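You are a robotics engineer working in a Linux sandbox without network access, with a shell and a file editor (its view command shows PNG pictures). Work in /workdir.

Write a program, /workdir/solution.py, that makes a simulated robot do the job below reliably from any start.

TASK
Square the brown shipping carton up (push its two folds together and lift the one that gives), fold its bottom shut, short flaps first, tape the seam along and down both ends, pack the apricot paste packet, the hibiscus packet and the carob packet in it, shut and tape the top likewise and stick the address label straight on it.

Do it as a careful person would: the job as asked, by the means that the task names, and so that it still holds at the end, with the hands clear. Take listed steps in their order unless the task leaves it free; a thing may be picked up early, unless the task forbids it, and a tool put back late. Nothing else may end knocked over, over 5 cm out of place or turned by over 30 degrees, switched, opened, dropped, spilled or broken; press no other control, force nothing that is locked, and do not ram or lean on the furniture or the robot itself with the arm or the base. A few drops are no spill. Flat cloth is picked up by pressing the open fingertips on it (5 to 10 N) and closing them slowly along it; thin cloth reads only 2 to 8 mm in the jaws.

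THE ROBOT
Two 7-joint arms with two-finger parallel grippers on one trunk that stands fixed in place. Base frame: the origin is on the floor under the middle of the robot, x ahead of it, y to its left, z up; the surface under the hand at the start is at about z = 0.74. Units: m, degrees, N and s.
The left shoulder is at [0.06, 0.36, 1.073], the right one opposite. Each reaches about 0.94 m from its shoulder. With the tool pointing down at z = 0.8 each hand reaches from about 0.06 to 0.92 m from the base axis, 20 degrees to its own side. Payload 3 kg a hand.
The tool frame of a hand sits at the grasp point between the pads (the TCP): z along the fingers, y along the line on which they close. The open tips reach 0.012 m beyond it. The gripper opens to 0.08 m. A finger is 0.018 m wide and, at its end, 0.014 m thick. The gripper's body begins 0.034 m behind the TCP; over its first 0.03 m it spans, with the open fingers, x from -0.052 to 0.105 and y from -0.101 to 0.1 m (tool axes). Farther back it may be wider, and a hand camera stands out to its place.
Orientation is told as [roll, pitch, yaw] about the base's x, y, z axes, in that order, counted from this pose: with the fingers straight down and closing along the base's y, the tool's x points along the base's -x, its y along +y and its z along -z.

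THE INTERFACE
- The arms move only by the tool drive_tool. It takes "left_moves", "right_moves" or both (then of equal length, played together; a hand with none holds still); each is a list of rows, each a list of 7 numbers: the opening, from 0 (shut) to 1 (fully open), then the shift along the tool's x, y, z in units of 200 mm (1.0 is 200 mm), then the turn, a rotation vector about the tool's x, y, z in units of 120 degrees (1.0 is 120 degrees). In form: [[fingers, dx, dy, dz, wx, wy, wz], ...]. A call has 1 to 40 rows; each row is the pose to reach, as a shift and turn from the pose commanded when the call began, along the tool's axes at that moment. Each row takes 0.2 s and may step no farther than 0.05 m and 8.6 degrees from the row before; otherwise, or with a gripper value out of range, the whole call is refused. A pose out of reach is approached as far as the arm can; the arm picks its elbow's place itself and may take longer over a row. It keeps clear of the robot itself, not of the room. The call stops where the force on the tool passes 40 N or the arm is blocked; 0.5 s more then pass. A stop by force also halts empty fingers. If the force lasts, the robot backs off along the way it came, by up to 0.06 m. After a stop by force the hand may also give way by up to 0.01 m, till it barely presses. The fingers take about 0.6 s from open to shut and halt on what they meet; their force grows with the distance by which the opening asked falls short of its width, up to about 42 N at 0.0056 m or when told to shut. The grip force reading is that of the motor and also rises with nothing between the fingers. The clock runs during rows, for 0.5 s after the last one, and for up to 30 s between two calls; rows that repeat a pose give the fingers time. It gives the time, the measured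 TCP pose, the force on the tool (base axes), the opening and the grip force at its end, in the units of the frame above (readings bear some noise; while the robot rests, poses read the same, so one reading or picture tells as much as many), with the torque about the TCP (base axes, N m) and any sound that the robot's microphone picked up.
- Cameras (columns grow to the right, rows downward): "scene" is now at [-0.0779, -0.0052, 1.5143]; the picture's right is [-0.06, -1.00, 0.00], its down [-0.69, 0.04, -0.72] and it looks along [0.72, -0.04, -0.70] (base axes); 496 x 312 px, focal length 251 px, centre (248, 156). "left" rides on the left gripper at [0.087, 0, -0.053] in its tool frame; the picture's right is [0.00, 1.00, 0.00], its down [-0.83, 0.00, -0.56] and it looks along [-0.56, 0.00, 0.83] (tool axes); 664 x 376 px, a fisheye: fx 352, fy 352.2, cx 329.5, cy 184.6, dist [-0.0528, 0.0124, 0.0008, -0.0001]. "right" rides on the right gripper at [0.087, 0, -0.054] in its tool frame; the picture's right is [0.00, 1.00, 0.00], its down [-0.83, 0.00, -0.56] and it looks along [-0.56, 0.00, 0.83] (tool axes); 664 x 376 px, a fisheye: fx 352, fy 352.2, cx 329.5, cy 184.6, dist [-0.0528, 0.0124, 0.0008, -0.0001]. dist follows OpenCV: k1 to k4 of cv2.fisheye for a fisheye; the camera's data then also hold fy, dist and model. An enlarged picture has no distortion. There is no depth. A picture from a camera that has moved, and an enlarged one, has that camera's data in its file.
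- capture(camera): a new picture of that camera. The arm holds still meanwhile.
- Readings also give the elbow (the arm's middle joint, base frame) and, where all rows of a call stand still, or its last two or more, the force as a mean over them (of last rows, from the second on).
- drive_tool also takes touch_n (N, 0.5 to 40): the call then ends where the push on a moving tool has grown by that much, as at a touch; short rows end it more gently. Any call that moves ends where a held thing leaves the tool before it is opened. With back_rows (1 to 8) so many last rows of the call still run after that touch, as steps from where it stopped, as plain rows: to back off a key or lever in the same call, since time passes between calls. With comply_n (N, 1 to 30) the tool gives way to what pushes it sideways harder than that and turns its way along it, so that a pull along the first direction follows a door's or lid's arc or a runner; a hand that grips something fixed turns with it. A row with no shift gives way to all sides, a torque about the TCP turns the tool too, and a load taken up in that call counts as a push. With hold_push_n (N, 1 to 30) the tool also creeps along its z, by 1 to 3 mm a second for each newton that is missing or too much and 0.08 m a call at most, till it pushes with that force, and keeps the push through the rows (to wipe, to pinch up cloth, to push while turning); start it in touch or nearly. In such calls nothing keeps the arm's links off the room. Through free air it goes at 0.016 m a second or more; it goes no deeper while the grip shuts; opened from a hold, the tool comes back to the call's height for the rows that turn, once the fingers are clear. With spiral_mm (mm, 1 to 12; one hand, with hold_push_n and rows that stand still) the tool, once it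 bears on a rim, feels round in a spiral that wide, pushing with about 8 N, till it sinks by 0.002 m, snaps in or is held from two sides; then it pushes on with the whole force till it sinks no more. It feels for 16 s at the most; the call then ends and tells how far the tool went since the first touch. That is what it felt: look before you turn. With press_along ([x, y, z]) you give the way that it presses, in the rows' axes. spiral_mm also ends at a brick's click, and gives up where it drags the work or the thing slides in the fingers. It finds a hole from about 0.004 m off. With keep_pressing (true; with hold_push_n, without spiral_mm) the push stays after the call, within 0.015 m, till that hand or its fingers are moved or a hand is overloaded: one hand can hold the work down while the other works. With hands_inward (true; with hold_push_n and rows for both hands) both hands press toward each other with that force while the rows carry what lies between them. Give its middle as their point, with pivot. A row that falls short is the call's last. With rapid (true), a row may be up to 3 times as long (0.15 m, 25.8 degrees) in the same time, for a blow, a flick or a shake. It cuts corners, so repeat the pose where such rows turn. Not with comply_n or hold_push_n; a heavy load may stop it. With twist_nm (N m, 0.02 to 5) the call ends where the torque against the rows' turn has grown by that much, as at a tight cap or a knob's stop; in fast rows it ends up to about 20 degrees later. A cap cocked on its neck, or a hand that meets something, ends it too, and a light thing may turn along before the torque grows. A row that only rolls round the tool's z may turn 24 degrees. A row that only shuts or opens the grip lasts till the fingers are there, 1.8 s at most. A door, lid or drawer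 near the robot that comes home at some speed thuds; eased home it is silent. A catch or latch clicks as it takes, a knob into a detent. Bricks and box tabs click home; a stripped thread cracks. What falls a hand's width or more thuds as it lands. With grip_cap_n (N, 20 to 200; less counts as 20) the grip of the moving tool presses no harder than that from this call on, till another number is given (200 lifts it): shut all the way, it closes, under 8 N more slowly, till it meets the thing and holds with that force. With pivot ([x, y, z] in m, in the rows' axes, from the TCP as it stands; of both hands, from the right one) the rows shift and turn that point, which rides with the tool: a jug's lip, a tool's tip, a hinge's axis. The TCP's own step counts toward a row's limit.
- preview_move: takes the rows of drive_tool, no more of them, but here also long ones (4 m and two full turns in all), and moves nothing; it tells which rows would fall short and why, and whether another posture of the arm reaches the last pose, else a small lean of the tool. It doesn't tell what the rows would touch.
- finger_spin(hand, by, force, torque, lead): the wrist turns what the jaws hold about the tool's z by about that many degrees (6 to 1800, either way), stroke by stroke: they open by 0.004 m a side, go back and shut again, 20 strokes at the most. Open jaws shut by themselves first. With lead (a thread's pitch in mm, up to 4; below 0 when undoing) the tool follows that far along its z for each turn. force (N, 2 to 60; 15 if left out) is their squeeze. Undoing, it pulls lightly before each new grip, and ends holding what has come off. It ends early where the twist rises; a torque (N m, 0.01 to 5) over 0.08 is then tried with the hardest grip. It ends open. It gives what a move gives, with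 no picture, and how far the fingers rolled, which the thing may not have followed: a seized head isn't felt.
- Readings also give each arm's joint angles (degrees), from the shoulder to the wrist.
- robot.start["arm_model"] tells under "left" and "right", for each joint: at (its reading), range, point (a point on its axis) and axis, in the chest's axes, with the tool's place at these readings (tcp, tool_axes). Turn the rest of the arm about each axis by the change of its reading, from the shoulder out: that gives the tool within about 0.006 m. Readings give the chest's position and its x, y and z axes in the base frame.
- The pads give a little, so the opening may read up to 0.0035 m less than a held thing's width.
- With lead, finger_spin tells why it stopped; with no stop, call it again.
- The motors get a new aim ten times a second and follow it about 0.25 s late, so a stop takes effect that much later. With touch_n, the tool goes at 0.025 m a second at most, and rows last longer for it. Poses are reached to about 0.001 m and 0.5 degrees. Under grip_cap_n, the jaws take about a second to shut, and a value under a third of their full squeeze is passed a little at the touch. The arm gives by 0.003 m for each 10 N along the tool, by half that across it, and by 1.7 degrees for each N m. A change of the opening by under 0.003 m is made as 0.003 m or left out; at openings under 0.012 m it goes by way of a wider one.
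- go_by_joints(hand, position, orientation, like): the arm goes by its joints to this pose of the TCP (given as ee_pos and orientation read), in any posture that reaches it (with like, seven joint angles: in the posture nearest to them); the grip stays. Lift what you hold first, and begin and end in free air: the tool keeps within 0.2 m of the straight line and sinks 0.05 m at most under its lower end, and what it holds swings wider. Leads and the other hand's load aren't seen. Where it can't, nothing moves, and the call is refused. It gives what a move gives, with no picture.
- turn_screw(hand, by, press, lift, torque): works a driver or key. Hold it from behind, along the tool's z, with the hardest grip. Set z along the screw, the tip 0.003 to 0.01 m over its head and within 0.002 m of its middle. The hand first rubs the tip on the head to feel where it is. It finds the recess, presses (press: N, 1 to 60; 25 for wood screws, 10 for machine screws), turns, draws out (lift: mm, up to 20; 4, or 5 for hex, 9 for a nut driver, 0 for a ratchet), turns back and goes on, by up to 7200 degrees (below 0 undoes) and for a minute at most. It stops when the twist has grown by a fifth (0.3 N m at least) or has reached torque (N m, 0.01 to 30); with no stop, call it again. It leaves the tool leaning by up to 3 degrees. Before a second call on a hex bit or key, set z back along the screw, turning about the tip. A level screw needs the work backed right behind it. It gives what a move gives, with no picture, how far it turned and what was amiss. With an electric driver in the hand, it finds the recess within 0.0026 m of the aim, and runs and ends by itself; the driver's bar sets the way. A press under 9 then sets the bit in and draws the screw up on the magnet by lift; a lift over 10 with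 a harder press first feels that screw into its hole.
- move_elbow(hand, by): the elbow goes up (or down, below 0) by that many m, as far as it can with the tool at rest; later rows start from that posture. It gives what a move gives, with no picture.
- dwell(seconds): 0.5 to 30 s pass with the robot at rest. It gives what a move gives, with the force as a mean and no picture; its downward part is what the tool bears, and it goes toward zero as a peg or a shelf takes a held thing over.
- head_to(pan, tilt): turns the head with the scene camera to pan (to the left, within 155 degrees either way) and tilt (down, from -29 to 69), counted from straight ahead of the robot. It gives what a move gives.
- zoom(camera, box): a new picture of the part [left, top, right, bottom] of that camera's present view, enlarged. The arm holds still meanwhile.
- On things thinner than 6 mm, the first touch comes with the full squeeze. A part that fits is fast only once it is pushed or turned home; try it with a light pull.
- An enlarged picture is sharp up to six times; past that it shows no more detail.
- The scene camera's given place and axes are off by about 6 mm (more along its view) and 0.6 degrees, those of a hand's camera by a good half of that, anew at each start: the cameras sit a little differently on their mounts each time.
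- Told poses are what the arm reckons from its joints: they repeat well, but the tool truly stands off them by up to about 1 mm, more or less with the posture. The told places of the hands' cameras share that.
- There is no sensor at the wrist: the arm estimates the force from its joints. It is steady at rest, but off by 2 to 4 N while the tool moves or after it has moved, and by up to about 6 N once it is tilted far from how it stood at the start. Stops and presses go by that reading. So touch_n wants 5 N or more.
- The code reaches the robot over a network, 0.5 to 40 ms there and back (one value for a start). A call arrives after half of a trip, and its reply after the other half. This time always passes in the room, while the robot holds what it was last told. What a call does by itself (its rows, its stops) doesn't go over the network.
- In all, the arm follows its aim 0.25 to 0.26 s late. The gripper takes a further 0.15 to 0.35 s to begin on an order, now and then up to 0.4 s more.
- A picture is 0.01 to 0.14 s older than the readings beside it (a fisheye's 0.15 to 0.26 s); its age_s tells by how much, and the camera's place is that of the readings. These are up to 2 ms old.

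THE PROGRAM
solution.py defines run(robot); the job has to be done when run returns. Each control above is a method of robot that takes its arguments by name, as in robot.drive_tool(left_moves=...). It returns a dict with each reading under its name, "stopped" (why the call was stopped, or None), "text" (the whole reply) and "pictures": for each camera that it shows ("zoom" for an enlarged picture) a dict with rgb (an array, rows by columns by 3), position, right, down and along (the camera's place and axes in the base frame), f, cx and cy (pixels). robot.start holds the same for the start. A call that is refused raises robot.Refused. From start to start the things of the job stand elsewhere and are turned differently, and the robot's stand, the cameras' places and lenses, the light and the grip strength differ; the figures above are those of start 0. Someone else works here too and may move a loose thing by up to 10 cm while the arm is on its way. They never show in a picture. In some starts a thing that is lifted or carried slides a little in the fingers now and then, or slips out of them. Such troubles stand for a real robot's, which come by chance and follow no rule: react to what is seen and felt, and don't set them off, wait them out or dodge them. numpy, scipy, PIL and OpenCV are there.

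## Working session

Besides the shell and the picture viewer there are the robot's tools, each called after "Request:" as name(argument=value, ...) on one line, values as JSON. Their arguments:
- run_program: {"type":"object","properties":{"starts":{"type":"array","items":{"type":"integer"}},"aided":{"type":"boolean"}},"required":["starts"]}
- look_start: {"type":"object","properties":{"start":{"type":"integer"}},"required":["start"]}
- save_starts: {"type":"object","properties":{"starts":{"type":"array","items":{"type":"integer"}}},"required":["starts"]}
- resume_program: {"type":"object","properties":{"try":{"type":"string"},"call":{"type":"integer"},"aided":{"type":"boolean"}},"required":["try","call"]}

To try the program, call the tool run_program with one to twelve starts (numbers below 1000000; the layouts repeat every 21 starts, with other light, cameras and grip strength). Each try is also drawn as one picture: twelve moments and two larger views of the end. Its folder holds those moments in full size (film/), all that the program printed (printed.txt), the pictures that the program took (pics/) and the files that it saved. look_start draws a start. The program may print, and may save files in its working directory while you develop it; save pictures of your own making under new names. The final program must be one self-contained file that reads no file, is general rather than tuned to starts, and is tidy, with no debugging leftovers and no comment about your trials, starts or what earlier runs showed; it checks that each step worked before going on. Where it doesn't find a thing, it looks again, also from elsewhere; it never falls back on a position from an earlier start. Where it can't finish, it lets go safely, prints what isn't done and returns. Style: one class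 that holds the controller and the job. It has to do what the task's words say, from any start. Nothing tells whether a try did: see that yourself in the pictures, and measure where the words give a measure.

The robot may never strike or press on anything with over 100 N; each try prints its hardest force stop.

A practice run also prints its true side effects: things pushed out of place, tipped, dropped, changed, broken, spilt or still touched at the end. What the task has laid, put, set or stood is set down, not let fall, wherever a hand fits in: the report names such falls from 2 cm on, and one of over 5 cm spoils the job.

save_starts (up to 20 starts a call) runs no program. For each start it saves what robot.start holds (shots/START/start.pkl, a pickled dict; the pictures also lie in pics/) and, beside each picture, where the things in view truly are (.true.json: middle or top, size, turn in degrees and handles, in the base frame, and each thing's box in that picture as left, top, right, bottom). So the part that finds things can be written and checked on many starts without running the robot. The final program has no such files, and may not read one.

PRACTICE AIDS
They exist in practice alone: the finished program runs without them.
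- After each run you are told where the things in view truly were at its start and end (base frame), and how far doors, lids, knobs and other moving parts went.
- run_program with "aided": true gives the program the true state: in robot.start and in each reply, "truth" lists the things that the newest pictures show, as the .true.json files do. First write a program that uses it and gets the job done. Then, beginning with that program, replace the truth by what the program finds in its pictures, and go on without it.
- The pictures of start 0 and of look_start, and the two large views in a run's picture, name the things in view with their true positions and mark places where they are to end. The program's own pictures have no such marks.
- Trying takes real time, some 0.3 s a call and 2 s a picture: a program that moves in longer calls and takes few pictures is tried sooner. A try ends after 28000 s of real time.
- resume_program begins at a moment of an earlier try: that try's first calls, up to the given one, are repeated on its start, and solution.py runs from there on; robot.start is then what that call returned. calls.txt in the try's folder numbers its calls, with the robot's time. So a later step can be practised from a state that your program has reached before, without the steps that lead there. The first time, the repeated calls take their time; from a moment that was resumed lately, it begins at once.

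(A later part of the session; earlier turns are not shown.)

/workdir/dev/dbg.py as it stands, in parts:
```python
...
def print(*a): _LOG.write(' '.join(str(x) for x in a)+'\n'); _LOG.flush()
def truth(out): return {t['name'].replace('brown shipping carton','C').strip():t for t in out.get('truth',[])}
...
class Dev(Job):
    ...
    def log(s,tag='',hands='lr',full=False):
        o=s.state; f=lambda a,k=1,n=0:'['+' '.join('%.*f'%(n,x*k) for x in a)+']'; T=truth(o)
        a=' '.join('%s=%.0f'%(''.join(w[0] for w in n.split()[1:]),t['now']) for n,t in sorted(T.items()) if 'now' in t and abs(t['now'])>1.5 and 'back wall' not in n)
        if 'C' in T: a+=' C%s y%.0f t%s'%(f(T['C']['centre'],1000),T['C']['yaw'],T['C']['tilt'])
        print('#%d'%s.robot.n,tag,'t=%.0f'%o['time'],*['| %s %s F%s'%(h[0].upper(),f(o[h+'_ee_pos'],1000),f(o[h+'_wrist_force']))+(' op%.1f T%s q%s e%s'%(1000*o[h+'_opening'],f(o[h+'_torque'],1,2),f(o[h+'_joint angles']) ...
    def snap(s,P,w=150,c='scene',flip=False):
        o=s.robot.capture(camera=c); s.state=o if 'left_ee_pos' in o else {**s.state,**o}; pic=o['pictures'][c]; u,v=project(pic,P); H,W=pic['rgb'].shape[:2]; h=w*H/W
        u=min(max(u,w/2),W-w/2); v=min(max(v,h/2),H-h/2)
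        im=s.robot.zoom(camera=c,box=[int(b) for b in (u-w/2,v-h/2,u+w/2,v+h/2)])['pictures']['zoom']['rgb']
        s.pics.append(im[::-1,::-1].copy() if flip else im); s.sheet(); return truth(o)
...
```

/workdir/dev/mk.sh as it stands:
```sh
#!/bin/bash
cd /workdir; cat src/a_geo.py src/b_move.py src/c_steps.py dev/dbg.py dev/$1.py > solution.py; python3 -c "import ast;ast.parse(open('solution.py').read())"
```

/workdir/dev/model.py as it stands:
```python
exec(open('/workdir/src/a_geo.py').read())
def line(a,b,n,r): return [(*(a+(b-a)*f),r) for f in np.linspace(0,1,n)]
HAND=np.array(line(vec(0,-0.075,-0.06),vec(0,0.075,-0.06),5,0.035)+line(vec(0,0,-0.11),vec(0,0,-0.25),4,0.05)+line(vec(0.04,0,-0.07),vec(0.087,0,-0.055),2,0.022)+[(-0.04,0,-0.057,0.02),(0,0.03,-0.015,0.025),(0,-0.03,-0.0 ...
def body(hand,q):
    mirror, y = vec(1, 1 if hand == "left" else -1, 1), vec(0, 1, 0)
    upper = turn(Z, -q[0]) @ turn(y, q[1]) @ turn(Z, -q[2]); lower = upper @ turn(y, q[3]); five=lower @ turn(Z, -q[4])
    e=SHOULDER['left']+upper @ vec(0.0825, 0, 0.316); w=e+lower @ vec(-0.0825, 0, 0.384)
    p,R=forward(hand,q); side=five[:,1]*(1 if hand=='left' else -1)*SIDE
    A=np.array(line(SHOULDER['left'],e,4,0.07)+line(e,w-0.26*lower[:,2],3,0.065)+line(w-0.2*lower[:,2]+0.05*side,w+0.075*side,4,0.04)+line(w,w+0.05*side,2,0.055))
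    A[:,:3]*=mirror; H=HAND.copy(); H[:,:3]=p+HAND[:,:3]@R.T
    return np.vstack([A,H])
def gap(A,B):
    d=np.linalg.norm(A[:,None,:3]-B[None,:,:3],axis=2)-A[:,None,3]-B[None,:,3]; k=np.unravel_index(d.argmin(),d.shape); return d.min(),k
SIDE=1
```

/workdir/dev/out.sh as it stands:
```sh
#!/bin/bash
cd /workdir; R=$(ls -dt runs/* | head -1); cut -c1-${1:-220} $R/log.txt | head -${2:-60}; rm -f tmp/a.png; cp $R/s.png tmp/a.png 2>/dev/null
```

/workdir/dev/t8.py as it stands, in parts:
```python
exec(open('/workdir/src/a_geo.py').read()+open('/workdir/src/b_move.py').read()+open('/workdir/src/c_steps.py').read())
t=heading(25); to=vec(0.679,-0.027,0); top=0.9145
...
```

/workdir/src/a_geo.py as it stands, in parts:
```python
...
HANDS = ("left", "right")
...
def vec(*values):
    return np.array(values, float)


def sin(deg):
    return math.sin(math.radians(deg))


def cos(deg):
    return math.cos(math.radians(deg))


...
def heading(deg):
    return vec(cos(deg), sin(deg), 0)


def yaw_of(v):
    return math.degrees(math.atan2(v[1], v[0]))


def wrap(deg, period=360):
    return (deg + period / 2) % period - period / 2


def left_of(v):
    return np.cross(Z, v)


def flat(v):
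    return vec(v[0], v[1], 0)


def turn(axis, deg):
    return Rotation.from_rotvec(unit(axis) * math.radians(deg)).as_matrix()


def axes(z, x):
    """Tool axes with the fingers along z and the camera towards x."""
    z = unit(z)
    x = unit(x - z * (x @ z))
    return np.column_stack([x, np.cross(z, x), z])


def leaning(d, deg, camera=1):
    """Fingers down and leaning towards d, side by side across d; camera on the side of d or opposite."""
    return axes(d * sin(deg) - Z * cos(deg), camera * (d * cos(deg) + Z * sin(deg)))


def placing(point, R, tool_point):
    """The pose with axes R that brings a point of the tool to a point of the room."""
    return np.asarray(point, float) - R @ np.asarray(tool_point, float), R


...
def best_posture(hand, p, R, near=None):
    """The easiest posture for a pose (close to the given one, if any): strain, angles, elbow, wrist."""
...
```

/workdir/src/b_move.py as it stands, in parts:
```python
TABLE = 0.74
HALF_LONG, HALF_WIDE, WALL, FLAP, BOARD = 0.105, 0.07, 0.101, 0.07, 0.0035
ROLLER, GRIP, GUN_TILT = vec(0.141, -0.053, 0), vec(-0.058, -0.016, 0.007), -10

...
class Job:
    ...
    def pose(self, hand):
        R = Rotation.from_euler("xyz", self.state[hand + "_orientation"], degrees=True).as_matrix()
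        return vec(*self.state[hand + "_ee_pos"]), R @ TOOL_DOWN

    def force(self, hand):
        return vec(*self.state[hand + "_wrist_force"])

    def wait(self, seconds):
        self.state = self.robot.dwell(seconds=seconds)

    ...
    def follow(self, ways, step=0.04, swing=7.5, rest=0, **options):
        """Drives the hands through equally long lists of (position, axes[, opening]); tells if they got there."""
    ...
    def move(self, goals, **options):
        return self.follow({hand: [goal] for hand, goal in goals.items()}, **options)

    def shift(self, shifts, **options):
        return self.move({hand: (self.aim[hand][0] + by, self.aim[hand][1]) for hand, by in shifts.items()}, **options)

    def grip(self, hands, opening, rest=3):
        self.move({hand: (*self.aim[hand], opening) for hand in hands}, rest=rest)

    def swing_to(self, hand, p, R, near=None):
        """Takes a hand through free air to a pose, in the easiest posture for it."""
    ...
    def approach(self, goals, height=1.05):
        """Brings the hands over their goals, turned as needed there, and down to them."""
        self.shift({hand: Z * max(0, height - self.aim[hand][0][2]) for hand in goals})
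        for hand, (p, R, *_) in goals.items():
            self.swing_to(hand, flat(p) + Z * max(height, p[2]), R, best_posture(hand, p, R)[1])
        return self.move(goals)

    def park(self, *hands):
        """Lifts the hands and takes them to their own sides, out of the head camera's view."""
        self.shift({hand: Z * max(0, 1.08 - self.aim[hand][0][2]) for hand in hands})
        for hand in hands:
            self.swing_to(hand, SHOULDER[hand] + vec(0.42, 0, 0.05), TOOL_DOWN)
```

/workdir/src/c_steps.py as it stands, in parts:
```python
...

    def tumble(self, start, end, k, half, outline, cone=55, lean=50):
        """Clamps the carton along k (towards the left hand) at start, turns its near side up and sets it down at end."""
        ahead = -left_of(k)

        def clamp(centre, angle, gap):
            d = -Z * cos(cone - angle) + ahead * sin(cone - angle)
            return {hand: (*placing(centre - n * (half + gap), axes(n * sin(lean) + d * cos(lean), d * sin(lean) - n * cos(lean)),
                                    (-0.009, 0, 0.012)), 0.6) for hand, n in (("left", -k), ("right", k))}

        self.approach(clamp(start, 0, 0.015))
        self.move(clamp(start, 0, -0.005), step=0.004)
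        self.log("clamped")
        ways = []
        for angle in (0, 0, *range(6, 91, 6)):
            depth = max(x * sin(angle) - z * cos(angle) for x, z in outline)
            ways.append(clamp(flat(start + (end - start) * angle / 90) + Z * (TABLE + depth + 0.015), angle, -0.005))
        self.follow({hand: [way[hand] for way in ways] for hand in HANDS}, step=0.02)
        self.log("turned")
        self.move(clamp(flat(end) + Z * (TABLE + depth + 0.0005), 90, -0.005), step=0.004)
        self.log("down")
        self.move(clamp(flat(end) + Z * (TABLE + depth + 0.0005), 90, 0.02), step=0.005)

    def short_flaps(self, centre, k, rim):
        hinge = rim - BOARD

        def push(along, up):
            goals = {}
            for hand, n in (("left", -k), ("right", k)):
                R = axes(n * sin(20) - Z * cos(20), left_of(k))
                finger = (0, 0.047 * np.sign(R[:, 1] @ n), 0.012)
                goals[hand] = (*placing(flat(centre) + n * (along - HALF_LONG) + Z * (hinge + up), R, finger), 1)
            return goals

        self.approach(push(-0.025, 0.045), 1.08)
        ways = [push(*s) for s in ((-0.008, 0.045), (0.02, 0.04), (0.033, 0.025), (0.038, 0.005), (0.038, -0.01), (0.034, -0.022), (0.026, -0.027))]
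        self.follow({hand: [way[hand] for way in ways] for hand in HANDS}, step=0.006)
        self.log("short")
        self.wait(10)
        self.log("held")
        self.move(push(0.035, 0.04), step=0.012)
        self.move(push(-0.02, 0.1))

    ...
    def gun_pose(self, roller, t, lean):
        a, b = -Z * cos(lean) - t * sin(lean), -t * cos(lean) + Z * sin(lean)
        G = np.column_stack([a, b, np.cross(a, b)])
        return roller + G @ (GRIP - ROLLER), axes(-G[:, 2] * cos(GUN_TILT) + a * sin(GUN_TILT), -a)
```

Request:
resume_program(try="026_start0", call=142, aided=true)

```text
start 0: the program ran to its end; ended at 292 s after 28 calls; force stops 0; side effects: parcel back bottom is still touched; parcel front bottom is still touched; parcel gun is still touched; picture: runs/027_start0/film.png
truly, at the start (base frame, m): brown shipping carton middle [0.688, 0.038, 0.742], turned -85.0 degrees; apricot paste packet middle [0.73, 0.441, 0.759], turned -1.0 degrees; brown shipping carton inside top [0.643, 0.034, 0.813], turned -85.0 degrees; hibiscus packet middle [0.729, 0.356, 0.764], turned -1.0 degrees; carob packet middle [0.727, 0.271, 0.762], turned -1.0 degrees; address label middle [0.637, -0.451, 0.815], turned -73.0 degrees; brown shipping carton back wall middle [0.7, -0.102, 0.751], turned to 178.0 degrees (shut 90.0, open 0.0); brown shipping carton back bottom flap middle [0.614, -0.109, 0.751], turned to 0.0 degrees (shut 90.0, open 0.0); brown shipping carton back top flap middle [0.786, -0.094, 0.751], turned to 0.0 degrees (shut 90.0, open 0.0); packet tray middle [0.729, 0.356, 0.746], turned -91.0 degrees; brown shipping carton front bottom flap middle [0.602, 0.03, 0.742], turned to 0.0 degrees (shut 90.0, open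 0.0); brown shipping carton left wall middle [0.685, 0.073, 0.748], turned to 2.0 degrees (shut 90.0, open 0.0); brown shipping carton front top flap middle [0.774, 0.045, 0.742], turned to 0.0 degrees (shut 90.0, open 0.0); brown shipping carton left bottom flap middle [0.603, 0.066, 0.748], turned to 0.0 degrees (shut 90.0, open 0.0); label feeder middle [0.662, -0.443, 0.777], turned -73.0 degrees; brown shipping carton left top flap middle [0.767, 0.08, 0.748], turned to 0.0 degrees (shut 90.0, open 0.0)
truly, at the end (base frame, m): brown shipping carton middle [0.65, 0.037, 0.861], turned -154.0 degrees; apricot paste packet middle [0.73, 0.441, 0.759], turned -1.0 degrees; brown shipping carton inside top [0.682, -0.027, 0.906], turned -154.0 degrees; hibiscus packet middle [0.729, 0.356, 0.764], turned -1.0 degrees; carob packet middle [0.727, 0.271, 0.762], turned -1.0 degrees; address label middle [0.637, -0.451, 0.815], turned -73.0 degrees; brown shipping carton right bottom flap middle [0.616, -0.061, 0.908], turned to 90.2 degrees (shut 90.0, open 0.0); brown shipping carton back bottom flap middle [0.692, -0.062, 0.912], turned to 90.2 degrees (shut 90.0, open 0.0); brown shipping carton front bottom flap middle [0.666, 0.005, 0.912], turned to 90.3 degrees (shut 90.0, open 0.0); red tape gun middle [0.829, 0.04, 1.123], turned -153.0 degrees; brown shipping carton right wall middle [0.583, -0.076, 0.861], turned to 87.5 degrees (shut 90.0, open 0.0); brown shipping carton back wall middle [0.708, -0.094, 0.861], turned to 92.5 degrees (shut 90.0, open 0.0); brown shipping carton right top flap middle [0.583, -0.075, 0.779], turned to -0.0 degrees (shut 90.0, open 0.0); brown shipping carton front top flap middle [0.65, 0.037, 0.775], turned to 0.8 degrees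 (shut 90.0, open 0.0); label feeder middle [0.662, -0.443, 0.777], turned -73.0 degrees; parcel leaflet middle [1.114, -0.104, 0.873], turned -91.0 degrees
truly, parts that move: brown shipping carton back wall turns from 90 (shut) to 0 (open) degrees: 178 at the start, 91.9 to 178 on the way, 92.5 at the end; brown shipping carton back bottom flap turns from 90 (shut) to 0 (open) degrees: 0 at the start, 0 to 90.3 on the way, 90.2 at the end; brown shipping carton back top flap turns from 90 (shut) to 0 (open) degrees: 0 at the start, 0 to 1.7 on the way, 1.6 at the end; brown shipping carton front bottom flap turns from 90 (shut) to 0 (open) degrees: 0 at the start, 0 to 90.4 on the way, 90.3 at the end; brown shipping carton left wall turns from 90 (shut) to 0 (open) degrees: 2 at the start, 2 to 88.1 on the way, 87.5 at the end; brown shipping carton front top flap turns from 90 (shut) to 0 (open) degrees: 0 at the start, -1.4 to 0.8 on the way, 0.8 at the end; brown shipping carton left bottom flap turns from 90 (shut) to 0 (open) degrees: 0 at the start, 0 to 90.1 on the way, 90 at the end; brown shipping carton left top flap turns from 90 (shut) to 0 (open) degrees: 0 at the start, 0 to 0 on the way, 0 at the end
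```

```bash
cd /workdir && dev/out.sh 160; tail -1 runs/027_start0/calls.txt
```

```text
   NOTE 143 drive_tool ['heard: rip, rip']
143 on s=28.3 n=0.2 h=8.5 F t2.1 n0.7 z1.2 T0.35 R t0.6 n-0.8 z-0.6 bbf=90 fbf=90 lbf=90 rbf=90 [0.65, 0.037, 0.861] None
   NOTE 144 drive_tool ['heard: rip, rip']
144 on s=58.4 n=0.8 h=8.1 F t2.0 n0.9 z-0.8 T0.42 R t-0.2 n-0.4 z-0.6 bbf=90 fbf=90 lbf=90 rbf=90 [0.65, 0.037, 0.861] None
   NOTE 145 drive_tool ['heard: rip']
145 on s=93.9 n=0.9 h=6.7 F t2.2 n-1.4 z-2.0 T0.27 R t0.5 n-0.0 z-0.3 bbf=90 fbf=90 lbf=90 rbf=90 [0.65, 0.037, 0.861] None
   NOTE 146 drive_tool ['heard: rip']
149 hold s=93.4 n=0.7 h=6.8 F t3.0 n0.6 z-3.1 T0.21 R t-4.7 n-1.1 z7.0 bbf=90 fbf=90 lbf=90 rbf=90 [0.65, 0.037, 0.861] None
150 down s=103.5 n=0.7 h=6.9 F t3.6 n1.0 z-3.6 T0.26 R t-4.7 n-1.2 z7.2 bbf=90 fbf=90 lbf=90 rbf=90 [0.65, 0.037, 0.861] None
151 down s=108.1 n=1.0 h=6.7 F t4.7 n1.3 z0.3 T0.67 R t-4.5 n-1.2 z7.1 bbf=90 fbf=90 lbf=90 rbf=90 [0.65, 0.037, 0.861] None
152 down s=110.3 n=0.3 h=4.6 F t7.6 n0.5 z8.5 T1.18 R t-4.3 n-1.3 z7.0 bbf=90 fbf=90 lbf=90 rbf=90 [0.65, 0.037, 0.861] None
153 down s=108.5 n=0.3 h=-11.2 F t5.1 n-1.7 z6.5 T1.27 R t-3.8 n-1.3 z6.6 bbf=90 fbf=90 lbf=90 rbf=90 [0.65, 0.037, 0.861] None
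   NOTE 154 drive_tool ['heard: rip']
154 down s=107.6 n=0.8 h=-25.6 F t4.1 n-0.6 z7.3 T1.61 R t-4.3 n-1.3 z7.3 bbf=90 fbf=90 lbf=90 rbf=90 [0.65, 0.037, 0.861] None
   NOTE 155 drive_tool ['heard: rip']
155 down s=107.1 n=1.7 h=-40.3 F t5.1 n-0.2 z7.9 T1.63 R t-4.0 n-1.2 z7.0 bbf=90 fbf=90 lbf=90 rbf=90 [0.65, 0.037, 0.861] None
158 tip 45 s=107.4 n=0.5 h=-39.4 F t4.7 n1.5 z7.3 T1.87 R t-3.3 n-1.3 z6.3 bbf=90 fbf=90 lbf=90 rbf=90 [0.65, 0.037, 0.861] None
159 tip 40 s=107.4 n=0.3 h=-39.5 F t6.2 n0.6 z7.5 T1.78 R t-3.5 n-1.0 z6.5 bbf=90 fbf=90 lbf=90 rbf=90 [0.65, 0.037, 0.861] None
   NOTE 160 drive_tool ['heard: rip']
160 tip 35 s=107.9 n=-0.2 h=-39.1 F t6.4 n-1.1 z12.8 T2.13 R t-3.3 n-1.2 z6.4 bbf=90 fbf=90 lbf=90 rbf=90 [0.65, 0.037, 0.861] None
161 tip 30 s=106.5 n=-0.7 h=-39.0 F t6.6 n-0.1 z10.9 T2.06 R t-3.5 n-1.3 z6.6 bbf=90 fbf=90 lbf=90 rbf=90 [0.65, 0.037, 0.861] None
   NOTE 162 drive_tool ['heard: rip']
162 tip 25 s=105.2 n=-1.8 h=-38.6 F t7.8 n0.4 z13.7 T2.02 R t-3.4 n-1.2 z6.4 bbf=90 fbf=90 lbf=90 rbf=90 [0.65, 0.037, 0.861] None
163 tip 20 s=105.2 n=-2.1 h=-37.4 F t6.5 n0.5 z16.4 T2.37 R t-2.7 n-1.1 z5.9 bbf=90 fbf=90 lbf=90 rbf=90 [0.65, 0.037, 0.861] None
166 away s=116.9 n=-2.8 h=-44.0 F t1.8 n2.0 z15.2 T2.70 R t-2.9 n-1.2 z6.1 bbf=90 fbf=90 lbf=90 rbf=90 [0.65, 0.037, 0.861] None
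   NOTE 167 drive_tool ['heard: rip']
167 away s=135.0 n=-1.6 h=-50.5 F t0.9 n0.6 z10.0 T2.54 R t-3.2 n-1.2 z6.5 bbf=90 fbf=90 lbf=90 rbf=90 [0.65, 0.037, 0.861] None
   NOTE 168 drive_tool ['heard: rip']
168 away s=149.6 n=0.4 h=47.7 F t2.7 n1.2 z-7.5 T-0.11 R t-3.4 n-0.9 z6.7 bbf=90 fbf=90 lbf=90 rbf=90 [0.65, 0.037, 0.861] None
170 292.1 s zoom
```

View /workdir/tmp/a.png

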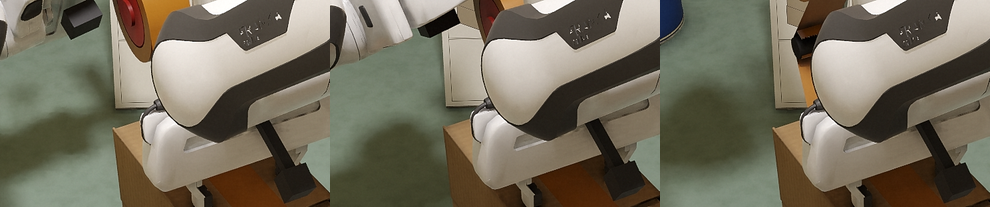

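```bash
cd /workdir && sed -i 's/ROLLER, GRIP, GUN_TILT = vec(0.141, -0.053, 0)/ROLLER, GRIP, GUN_TILT = vec(0.138, -0.049, 0)/' src/b_move.py && cat > dev/f5.py <<'EOF'
def run(robot):
    j=Dev(robot); j.robot.n=149; j.jaws['left']=0
    t=heading(25); c=vec(0.679,-0.029,0); n=left_of(t); rim=TABLE+FLAP+WALL; top=rim+BOARD
    def G(s,h,l,F=(0,0)):
        P=c+s*t+(top+h)*Z; F=F[0]*t+F[1]*Z; arm=P-j.gun_pose(P,t,l)[0]
        return j.gun_pose(P-np.cross(np.cross(arm,F)*0.03,arm)-0.00015*F,t,l)
    def lg(tag):
        f=j.force('left'); g=j.force('right'); p,R=j.pose('left'); p0,R0=j.gun_pose(vec(0,0,0),t,0); P=p-R@R0.T@p0-c
        T=truth(j.state)
        print(j.robot.n,tag,'s=%.1f n=%.1f h=%.1f'%(1000*P@t,1000*P@n,1000*(P[2]-top)),'F t%.1f n%.1f z%.1f'%(f@t,f@n,f[2]),'T%.2f'%(vec(*j.state['left_torque'])@n),'op%.1f'%(1000*j.state['left_opening']),'R t%.1f n%.1f z%.1f'%(g@t,g@n,g[2]),T.get('C',{}).get('centre'),j.state.get('sound'))
    j.shift({'right':-0.002*Z},step=0.002)
    for a in (0,30,60,90):
        j.move({'left':G(0.1085+0.0125*sin(a),0.0125*cos(a),50,(4*sin(a),4*cos(a)))},step=0.003); lg('edge')
    for h in (-0.015,-0.035,-0.052):
        j.move({'left':G(0.121,h,50,(4,0))},step=0.003); lg('down')
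    for l in (45,40,35,30,25,20):
        j.move({'left':G(0.121,-0.052,l,(3,0))},swing=2); lg('tip %d'%l)
    j.move({'left':G(0.13,-0.06,20)},step=0.004); lg('away')
    j.move({'left':G(0.15,-0.06,25)},step=0.004); lg('away')
    j.move({'left':G(0.15,0.05,25)},step=0.01); lg('away')
    j.shift({'right':0.05*Z}); j.shift({'right':-0.2*n+0.05*Z})
    j.snap(c+0.12*t+rim*Z,90)
EOF
dev/mk.sh f5; sed -n 148,152p runs/027_start0/calls.txt
```

```text
148 267.5 s drive_tool
149 269.6 s drive_tool
150 271.0 s drive_tool
151 272.1 s drive_tool
152 273.3 s drive_tool
```

Request:
resume_program(try="027_start0", call=149, aided=true)

```text
start 0: the program ran to its end; ended at 298 s after 21 calls; force stops 0; side effects: parcel gun is still touched; picture: runs/028_start0/film.png
truly, at the start (base frame, m): brown shipping carton middle [0.688, 0.038, 0.742], turned -85.0 degrees; apricot paste packet middle [0.73, 0.441, 0.759], turned -1.0 degrees; brown shipping carton inside top [0.643, 0.034, 0.813], turned -85.0 degrees; hibiscus packet middle [0.729, 0.356, 0.764], turned -1.0 degrees; carob packet middle [0.727, 0.271, 0.762], turned -1.0 degrees; address label middle [0.637, -0.451, 0.815], turned -73.0 degrees; brown shipping carton back wall middle [0.7, -0.102, 0.751], turned to 178.0 degrees (shut 90.0, open 0.0); brown shipping carton back bottom flap middle [0.614, -0.109, 0.751], turned to 0.0 degrees (shut 90.0, open 0.0); brown shipping carton back top flap middle [0.786, -0.094, 0.751], turned to 0.0 degrees (shut 90.0, open 0.0); packet tray middle [0.729, 0.356, 0.746], turned -91.0 degrees; brown shipping carton front bottom flap middle [0.602, 0.03, 0.742], turned to 0.0 degrees (shut 90.0, open 0.0); brown shipping carton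 left wall middle [0.685, 0.073, 0.748], turned to 2.0 degrees (shut 90.0, open 0.0); brown shipping carton front top flap middle [0.774, 0.045, 0.742], turned to 0.0 degrees (shut 90.0, open 0.0); brown shipping carton left bottom flap middle [0.603, 0.066, 0.748], turned to 0.0 degrees (shut 90.0, open 0.0); label feeder middle [0.662, -0.443, 0.777], turned -73.0 degrees; brown shipping carton left top flap middle [0.767, 0.08, 0.748], turned to 0.0 degrees (shut 90.0, open 0.0)
truly, at the end (base frame, m): brown shipping carton middle [0.65, 0.037, 0.861], turned -154.0 degrees; apricot paste packet middle [0.73, 0.441, 0.759], turned -1.0 degrees; brown shipping carton inside top [0.681, -0.027, 0.906], turned -154.0 degrees; hibiscus packet middle [0.729, 0.356, 0.764], turned -1.0 degrees; carob packet middle [0.727, 0.271, 0.762], turned -1.0 degrees; address label middle [0.637, -0.451, 0.815], turned -73.0 degrees; red tape gun middle [0.828, 0.04, 1.111], turned -156.0 degrees; brown shipping carton back bottom flap middle [0.692, -0.062, 0.912], turned to 90.3 degrees (shut 90.0, open 0.0); brown shipping carton back wall middle [0.708, -0.094, 0.861], turned to 92.5 degrees (shut 90.0, open 0.0); brown shipping carton right bottom flap middle [0.615, -0.061, 0.908], turned to 89.9 degrees (shut 90.0, open 0.0); brown shipping carton right wall middle [0.583, -0.076, 0.861], turned to 87.5 degrees (shut 90.0, open 0.0); brown shipping carton left bottom flap middle [0.742, 0.004, 0.908], turned to 89.9 degrees (shut 90.0, open 0.0); brown shipping carton front bottom flap middle [0.665, 0.005, 0.912], turned to 90.3 degrees (shut 90.0, open 0.0); brown shipping carton back top flap middle [0.707, -0.093, 0.775], turned to 1.4 degrees (shut 90.0, open 0.0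); brown shipping carton left wall middle [0.775, 0.019, 0.861], turned to 87.5 degrees (shut 90.0, open 0.0); brown shipping carton right top flap middle [0.583, -0.075, 0.779], turned to -0.0 degrees (shut 90.0, open 0.0)
truly, parts that move: brown shipping carton back wall turns from 90 (shut) to 0 (open) degrees: 178 at the start, 92.5 to 178 on the way, 92.5 at the end; brown shipping carton back bottom flap turns from 90 (shut) to 0 (open) degrees: 0 at the start, 0 to 90.3 on the way, 90.3 at the end; brown shipping carton back top flap turns from 90 (shut) to 0 (open) degrees: 0 at the start, 0 to 1.7 on the way, 1.4 at the end; brown shipping carton front bottom flap turns from 90 (shut) to 0 (open) degrees: 0 at the start, 0 to 90.3 on the way, 90.3 at the end; brown shipping carton left wall turns from 90 (shut) to 0 (open) degrees: 2 at the start, 2 to 87.5 on the way, 87.5 at the end; brown shipping carton front top flap turns from 90 (shut) to 0 (open) degrees: 0 at the start, 0 to 0 on the way, 0 at the end; brown shipping carton left bottom flap turns from 90 (shut) to 0 (open) degrees: 0 at the start, 0 to 90 on the way, 89.9 at the end; brown shipping carton left top flap turns from 90 (shut) to 0 (open) degrees: 0 at the start, 0 to 0 on the way, 0 at the end
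```

```bash
cd /workdir && dev/out.sh 160; tail -1 runs/028_start0/calls.txt
```

```text
151 edge s=111.9 n=-0.1 h=10.5 F t4.0 n0.3 z-2.1 T0.15 op21.9 R t-6.3 n-1.2 z11.1 [0.65, 0.037, 0.861] None
152 edge s=115.7 n=1.1 h=10.6 F t3.0 n0.1 z-7.0 T-0.18 op21.9 R t-5.5 n-1.2 z10.9 [0.65, 0.037, 0.861] None
153 edge s=117.7 n=0.8 h=7.5 F t3.3 n-0.2 z-5.5 T-0.36 op21.9 R t-5.6 n-1.3 z11.2 [0.65, 0.037, 0.861] None
154 edge s=117.9 n=0.6 h=3.6 F t5.4 n-0.5 z-2.3 T-0.32 op21.9 R t-5.6 n-1.3 z11.1 [0.65, 0.037, 0.861] None
   NOTE 155 drive_tool ['heard: rip']
155 down s=122.2 n=0.7 h=-16.4 F t7.8 n0.1 z-4.4 T-0.95 op21.9 R t-6.0 n-1.2 z11.2 [0.65, 0.037, 0.861] None
   NOTE 156 drive_tool ['heard: rip']
156 down s=121.8 n=1.0 h=-36.8 F t7.8 n1.1 z-4.5 T-0.81 op21.9 R t-5.9 n-1.2 z11.3 [0.65, 0.037, 0.861] None
   NOTE 157 drive_tool ['heard: rip']
157 down s=121.5 n=1.3 h=-53.9 F t7.8 n-0.5 z-1.8 T-0.76 op21.9 R t-6.0 n-1.2 z11.3 [0.65, 0.037, 0.861] None
158 tip 45 s=121.2 n=0.6 h=-52.4 F t8.2 n-0.1 z-6.3 T-0.73 op21.9 R t-6.1 n-0.8 z11.6 [0.65, 0.037, 0.861] None
   NOTE 159 drive_tool ['heard: snap']
159 tip 40 s=122.5 n=0.1 h=-52.4 F t10.8 n-0.5 z-7.0 T-1.08 op22.0 R t-6.5 n-0.9 z12.1 [0.65, 0.037, 0.861] None
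160 tip 35 s=124.1 n=-0.1 h=-52.1 F t10.3 n-0.1 z-4.4 T-0.95 op22.0 R t-5.6 n-1.0 z10.8 [0.65, 0.037, 0.861] None
161 tip 30 s=125.3 n=1.4 h=-49.6 F t12.9 n0.9 z-1.5 T-0.98 op22.0 R t-5.8 n-0.9 z11.0 [0.65, 0.037, 0.861] None
162 tip 25 s=126.1 n=0.7 h=-46.7 F t15.0 n1.3 z4.7 T-1.01 op22.4 R t-5.2 n-1.9 z10.1 [0.65, 0.037, 0.861] None
163 tip 20 s=127.4 n=0.6 h=-43.9 F t14.9 n1.6 z6.2 T-0.82 op22.7 R t-5.3 n-1.8 z10.2 [0.65, 0.037, 0.861] None
164 away s=136.4 n=-0.8 h=-53.1 F t11.5 n-0.5 z7.1 T-0.44 op22.7 R t-6.1 n-1.6 z11.4 [0.65, 0.037, 0.861] None
165 away s=149.5 n=-0.9 h=-60.9 F t2.6 n0.4 z-7.0 T-0.12 op21.9 R t-5.7 n-1.2 z11.6 [0.65, 0.037, 0.861] None
166 away s=150.7 n=-0.6 h=49.3 F t3.5 n-1.0 z-6.4 T-0.18 op21.9 R t-5.2 n-1.4 z10.9 [0.65, 0.037, 0.861] None
170 298.0 s zoom
```

View /workdir/tmp/a.png

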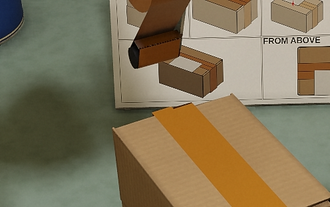

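```bash
cd /workdir && python3 - <<'EOF'
s=open('src/c_steps.py').read()
s+='''
    def return_gun(self, origin, a):
        b = left_of(a)
        R = turn(a, 10) @ axes(-Z * cos(GUN_TILT) + a * sin(GUN_TILT), -a)
        p = origin + GRIP[0] * a + GRIP[1] * b + GRIP[2] * Z
        self.swing_to("left", vec(0.68, 0.25, 1.2), R, best_posture("left", p, R)[1])
        self.follow({"left": [(p + 0.2 * Z - 0.1 * b, R), (p + 0.04 * Z, R)]})
        self.move({"left": (p + 0.003 * Z, R)}, step=0.005)
        self.log("gun down", "l", True)
        self.grip(["left"], 0.7)
        self.shift({"left": -0.08 * R[:, 2]})

    def spread(self, centre, k, half, hinge, angle):
        """Bends the two flaps that stand across k outwards."""
        def push(bend, r=0.052):
            goals = {}
            for hand, n in (("left", k), ("right", -k)):
                point = centre + n * (half + r * sin(bend)) + Z * (hinge + r * cos(bend))
                goals[hand] = (*placing(point, leaning(-n, 8, 1), (-0.009, 0, 0.012)), 0.6)
            return goals

        self.approach(push(-10, 0.1))
        ways = [push(bend) for bend in (-12, *range(0, angle + 1, 15))]
        self.follow({hand: [way[hand] for way in ways] for hand in HANDS}, step=0.008)
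        self.log("spread")
        self.wait(4)
        self.follow({hand: [way[hand] for way in ways[:1:-1]] for hand in HANDS}, step=0.015)
        self.shift({hand: 0.06 * Z for hand in HANDS})
'''
open('src/c_steps.py','w').write(s)
s=open('dev/dbg.py').read()
s=s.replace("    def snap(s","""    def box(s):
        T=truth(s.robot.capture(camera='scene')); C=T['C']; u=heading(C['yaw']); c=flat(C['centre'])
        o=[flat(x.get('top',x.get('centre'))) for k,x in T.items() if k in('C inside','C back wall','C left wall','C right wall')][0]
        return c+left_of(u)*0.0722*np.sign(left_of(u)@(o-c)),u
    def snap(s""")
open('dev/dbg.py','w').write(s)
EOF
cat > dev/t11.py <<'EOF'
exec(open('/workdir/dev/model.py').read())
def clamp(centre,k,half,angle,cone,lean):
    ahead=-left_of(k); d = -Z * cos(cone - angle) + ahead * sin(cone - angle)
    return {hand: placing(centre - n * half, axes(n * sin(lean) + d * cos(lean), d * sin(lean) - n * cos(lean)), (-0.009, 0, 0.012)) for hand, n in (("left", -k), ("right", k))}
for yaw in (115,100,90):
  for cone,lean in ((55,50),(65,50),(70,55),(55,60)):
    s=''
    for z0,z1 in ((0.12,0.108),(0.108,0.055)):
      for a,z in ((0,z0),(45,0.16),(90,z1)):
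        g=clamp(vec(0.68,-0.03,0.74+z),heading(yaw),0.074,a,cone,lean); r={h:best_posture(h,*g[h]) for h in HANDS}
        if all(x[1] is not None for x in r.values()):
            B={h:body(h,r[h][1]) for h in HANDS}
            s+=' | %.1f %.1f g%d z%d'%(r['left'][0],r['right'][0],1000*gap(B['left'],B['right'])[0],1000*min((b[:-2,2]-b[:-2,3]).min()-0.74 for b in B.values()))
        else: s+=' | %.1f %.1f'%(r['left'][0],r['right'][0])
    print(yaw,cone,lean,s)
EOF
python3 dev/t11.py
```

```text
115 55 50  | inf 0.9 | 0.0 0.0 g150 z107 | 0.1 inf | inf 1.0 | 0.0 0.0 g150 z107 | 0.1 inf
115 65 50  | inf 2.5 | 0.1 0.0 g150 z109 | 0.0 0.7 g150 z58 | inf 2.6 | 0.1 0.0 g150 z109 | 0.1 inf
115 70 55  | inf 3.1 | 0.0 0.0 g152 z101 | 0.2 0.1 g152 z48 | inf 3.2 | 0.0 0.0 g152 z101 | 0.0 0.4 g152 z-4
115 55 60  | 2.2 0.5 g153 z39 | 0.0 0.0 g153 z89 | 0.0 inf | 2.1 0.6 g153 z27 | 0.0 0.0 g153 z89 | 0.0 inf
100 55 50  | 1.3 1.4 g150 z46 | 0.2 0.0 g150 z107 | 0.0 0.0 g150 z61 | 1.3 1.5 g150 z34 | 0.2 0.0 g150 z107 | 0.0 0.0 g150 z8
100 65 50  | 1.0 2.6 g150 z33 | 0.0 0.0 g150 z109 | 0.0 0.0 g150 z58 | 0.9 2.7 g150 z21 | 0.0 0.0 g150 z109 | 0.0 0.0 g150 z5
100 70 55  | 0.7 3.2 g152 z26 | 0.0 0.0 g152 z101 | 0.0 0.0 g152 z48 | 0.7 3.2 g152 z14 | 0.0 0.0 g152 z101 | 0.0 0.0 g152 z-4
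100 55 60  | 1.6 1.2 g153 z39 | 0.2 0.0 g153 z89 | 0.0 0.0 g153 z45 | 1.6 1.3 g153 z27 | 0.2 0.0 g153 z89 | 0.1 0.0 g153 z-7
90 55 50  | 1.4 1.6 g136 z46 | 0.0 0.0 g150 z107 | 0.0 0.0 g150 z61 | 1.5 1.6 g125 z34 | 0.0 0.0 g150 z107 | 0.0 0.0 g150 z8
90 65 50  | 1.5 1.9 g150 z33 | 0.1 0.1 g150 z109 | 0.0 0.0 g150 z58 | 1.4 1.9 g150 z21 | 0.1 0.1 g150 z109 | 0.0 0.0 g150 z5
90 70 55  | 1.7 2.2 g152 z26 | 0.0 0.3 g152 z101 | 0.0 0.0 g152 z48 | 1.6 2.1 g152 z14 | 0.0 0.3 g152 z101 | 0.0 0.0 g152 z-4
90 55 60  | 1.3 1.5 g153 z39 | 0.0 0.0 g153 z89 | 0.0 0.0 g153 z45 | 1.4 1.6 g153 z27 | 0.0 0.0 g153 z89 | 0.0 0.0 g153 z-7
```

```bash
cd /workdir && python3 - <<'EOF'
s=open('src/c_steps.py').read()
a=s.index("    def tumble"); b=s.index("    def short_flaps")
s=s[:a]+'''    def tumble(self, start, end, k, end_k, half, outline, cone=50, lean=50):
        """Clamps the carton along k (towards the left hand) at start, turns its near side up and sets it down at end."""
        def clamp(angle, gap, lift=None):
            across = turn(Z, wrap(yaw_of(end_k) - yaw_of(k)) * angle / 90) @ k
            d = -Z * cos(cone - angle) - left_of(across) * sin(cone - angle)
            depth = max(x * sin(angle) - z * cos(angle) for x, z in outline)
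            centre = flat(start + (end - start) * angle / 90) + Z * (TABLE + depth + (lift or 0))
            return {hand: (*placing(centre - n * (half + gap), axes(n * sin(lean) + d * cos(lean), d * sin(lean) - n * cos(lean)),
                                    (-0.009, 0, 0.012)), 0.6) for hand, n in (("left", -across), ("right", across))}

        self.approach(clamp(0, 0.015))
        self.move(clamp(0, -0.005), step=0.004)
        self.log("clamped")
        ways = [clamp(angle, -0.005, 0.015) for angle in (0, 0, *range(6, 91, 6))]
        self.follow({hand: [way[hand] for way in ways] for hand in HANDS}, step=0.02)
        self.log("turned")
        self.move(clamp(90, -0.005, 0.0005), step=0.004)
        self.log("down")
        self.move(clamp(90, 0.02), step=0.005)

'''+s[b:]
open('src/c_steps.py','w').write(s)
EOF
cat > dev/f6.py <<'EOF'
def run(robot):
    j=Dev(robot); j.robot.n=170; j.jaws['left']=0
    j.shift({'left':0.1*Z}); j.park('right')
    j.return_gun(vec(0.897,0.298,0.769),heading(-91)); j.park('left')
    c,u=j.box(); t=u*np.sign(u[0]); print(c,t); j.snap(c+0.86*Z)
    end=vec(0.70,-0.03,0); y=heading(90)
    j.tumble(c,end,left_of(t),y,HALF_WIDE+BOARD,[(x,z) for x in (-0.1085,0.1085) for z in (-0.1,0.075)],45,55); j.snap(end+0.86*Z)
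    j.tumble(end,end,y,y,HALF_WIDE+BOARD,[(x,z) for x in (-0.1,0.075) for z in (-0.1085,0.1085)]); j.snap(end+0.86*Z)
    c,u=j.box(); t=u*np.sign(u[0]); print(c,t); rim=TABLE+WALL+BOARD
    j.spread(c,left_of(t),HALF_WIDE,rim,75); j.snap(c+rim*Z); j.log('long spread')
EOF
dev/mk.sh f6; tail -1 runs/028_start0/calls.txt
```

```text
170 298.0 s zoom
```

Request:
resume_program(try="028_start0", call=170, aided=true)

```text
start 0: the program crashed; ended at 375 s after 43 calls; force stops 0; side effects: none; picture: runs/029_start0/film.png
truly, at the start (base frame, m): brown shipping carton middle [0.688, 0.038, 0.742], turned -85.0 degrees; apricot paste packet middle [0.73, 0.441, 0.759], turned -1.0 degrees; brown shipping carton inside top [0.643, 0.034, 0.813], turned -85.0 degrees; hibiscus packet middle [0.729, 0.356, 0.764], turned -1.0 degrees; carob packet middle [0.727, 0.271, 0.762], turned -1.0 degrees; address label middle [0.637, -0.451, 0.815], turned -73.0 degrees; brown shipping carton back wall middle [0.7, -0.102, 0.751], turned to 178.0 degrees (shut 90.0, open 0.0); brown shipping carton back bottom flap middle [0.614, -0.109, 0.751], turned to 0.0 degrees (shut 90.0, open 0.0); brown shipping carton back top flap middle [0.786, -0.094, 0.751], turned to 0.0 degrees (shut 90.0, open 0.0); packet tray middle [0.729, 0.356, 0.746], turned -91.0 degrees; brown shipping carton front bottom flap middle [0.602, 0.03, 0.742], turned to 0.0 degrees (shut 90.0, open 0.0); brown shipping carton left wall middle [0.685, 0.073, 0.748], turned to 2.0 degrees (shut 90.0, open 0.0); brown shipping carton front top flap middle [0.774, 0.045, 0.742], turned to 0.0 degrees (shut 90.0, open 0.0); brown shipping carton left bottom flap middle [0.603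, 0.066, 0.748], turned to 0.0 degrees (shut 90.0, open 0.0); label feeder middle [0.662, -0.443, 0.777], turned -73.0 degrees; brown shipping carton left top flap middle [0.767, 0.08, 0.748], turned to 0.0 degrees (shut 90.0, open 0.0)
truly, at the end (base frame, m): brown shipping carton middle [0.698, 0.042, 0.792], turned -1.0 degrees; apricot paste packet middle [0.73, 0.441, 0.759], turned -1.0 degrees; hibiscus packet middle [0.729, 0.356, 0.764], turned -1.0 degrees; carob packet middle [0.727, 0.271, 0.762], turned -1.0 degrees; address label middle [0.637, -0.451, 0.815], turned -73.0 degrees; brown shipping carton front top flap middle [0.698, 0.041, 0.879], turned to 0.5 degrees (shut 90.0, open 0.0); brown shipping carton back top flap middle [0.7, -0.101, 0.879], turned to 1.4 degrees (shut 90.0, open 0.0); brown shipping carton left top flap middle [0.592, -0.028, 0.875], turned to 0.1 degrees (shut 90.0, open 0.0); brown shipping carton right top flap middle [0.806, -0.033, 0.875], turned to 0.0 degrees (shut 90.0, open 0.0); brown shipping carton back wall middle [0.7, -0.102, 0.792], turned to 92.5 degrees (shut 90.0, open 0.0); brown shipping carton left wall middle [0.592, -0.028, 0.792], turned to 87.5 degrees (shut 90.0, open 0.0); brown shipping carton right wall middle [0.806, -0.033, 0.792], turned to 87.5 degrees (shut 90.0, open 0.0); brown shipping carton left bottom flap middle [0.628, -0.027, 0.746], turned to 89.9 degrees (shut 90.0, open 0.0); brown shipping carton right bottom flap middle [0.77, -0.033, 0.746], turned to 89.9 degrees (shut 90.0, open 0.0); brown shipping carton back bottom flap middle [0.701, -0.066, 0.742], turned to 90.2 degrees (shut 90.0, open 0.0); label feeder middle [0.662, -0.443, 0.777], turned -73.0 degrees
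truly, parts that move: brown shipping carton back wall turns from 90 (shut) to 0 (open) degrees: 178 at the start, 92.5 to 178 on the way, 92.5 at the end; brown shipping carton back bottom flap turns from 90 (shut) to 0 (open) degrees: 0 at the start, 0 to 90.3 on the way, 90.2 at the end; brown shipping carton back top flap turns from 90 (shut) to 0 (open) degrees: 0 at the start, 0 to 1.4 on the way, 1.4 at the end; brown shipping carton front bottom flap turns from 90 (shut) to 0 (open) degrees: 0 at the start, 0 to 90.3 on the way, 90.2 at the end; brown shipping carton left wall turns from 90 (shut) to 0 (open) degrees: 2 at the start, 2 to 87.5 on the way, 87.5 at the end; brown shipping carton front top flap turns from 90 (shut) to 0 (open) degrees: 0 at the start, 0 to 0.9 on the way, 0.5 at the end; brown shipping carton left bottom flap turns from 90 (shut) to 0 (open) degrees: 0 at the start, 0 to 90 on the way, 89.9 at the end; brown shipping carton left top flap turns from 90 (shut) to 0 (open) degrees: 0 at the start, 0 to 0.1 on the way, 0.1 at the end
Traceback (most recent call last):
  File "solution.py", line 446, in run
    j.spread(c,left_of(t),HALF_WIDE,rim,75); j.snap(c+rim*Z); j.log('long spread')
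    ~~~~~~~~^^^^^^^^^^^^^^^^^^^^^^^^^^^^^^^
  File "solution.py", line 388, in spread
    self.approach(push(-10, 0.1))
    ~~~~~~~~~~~~~^^^^^^^^^^^^^^^^
  File "solution.py", line 227, in approach
    self.swing_to(hand, flat(p) + Z * max(height, p[2]), R, best_posture(hand, p, R)[1])
    ~~~~~~~~~~~~~^^^^^^^^^^^^^^^^^^^^^^^^^^^^^^^^^^^^^^^^^^^^^^^^^^^^^^^^^^^^^^^^^^^^^^^
  File "solution.py", line 219, in swing_to
    self.state = self.robot.go_by_joints(hand=hand, position=[via[0], via[1], max(via[2], low)],
                 ~~~~~~~~~~~~~~~~~~~~~~~^^^^^^^^^^^^^^^^^^^^^^^^^^^^^^^^^^^^^^^^^^^^^^^^^^^^^^^^
  File "solution.py", line 411, in f
    s.n+=1; out=getattr(s.r,name)(**kw)
                ~~~~~~~~~~~~~~~~~^^^^^^
Refused: it found no way there; nothing moved
```

```bash
cd /workdir && dev/out.sh 200; tail -1 runs/029_start0/calls.txt
```

```text
#177 gun down t=315 | L [880 354 778] F[-0 1 1] op21.9 T[-0.42 0.23 -0.05] q[0 73 3 47 -16 51 -80] e[39 35 109] | bbf=90 lbf=90 lw=88 rbf=90 rw=88 C[650 37 861] y-154 t90
[ 0.6816504  -0.02789293  0.        ] [ 0.89879405  0.43837115 -0.        ]
#193 clamped t=341 | L [644 52 840] F[-1 9 1] | R [721 -107 840] F[3 -7 -0] | bbf=90 fbf=90 lbf=90 lw=88 rbf=90 rw=88 C[651 37 861] y-154 t90
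#194 turned t=345 | L [701 60 863] F[4 12 -3] | R [701 -118 863] F[-2 -8 -0] | bbf=90 fbf=90 lbf=90 lw=88 rbf=90 rw=88 C[722 43 864] y-8 t90
#195 down t=346 | L [701 59 848] F[4 11 0] | R [701 -118 849] F[-2 -9 -0] | bbf=90 fbf=90 lbf=90 lw=88 rbf=90 rw=88 C[722 43 849] y-18 t90
#204 clamped t=361 | L [698 58 849] F[0 10 0] | R [701 -119 850] F[2 -10 -2] | bbf=90 fbf=90 lbf=90 lw=88 rbf=90 rw=88 C[722 41 849] y-91 t92
#205 turned t=365 | L [701 57 831] F[2 10 -0] | R [701 -120 830] F[1 -8 -2] | bbf=90 fbf=90 lbf=90 lw=88 rbf=90 rw=88 C[699 41 809] y-2 t91
#206 down t=366 | L [700 57 816] F[1 10 -1] | R [702 -120 816] F[-0 -8 -2] | bbf=90 fbf=90 lbf=90 lw=88 rbf=90 rw=88 C[699 41 794] y-1 t91
[ 0.69673994 -0.030189    0.        ] [ 0.9998477  -0.01745241  0.        ]
212 374.8 s go_by_joints
```

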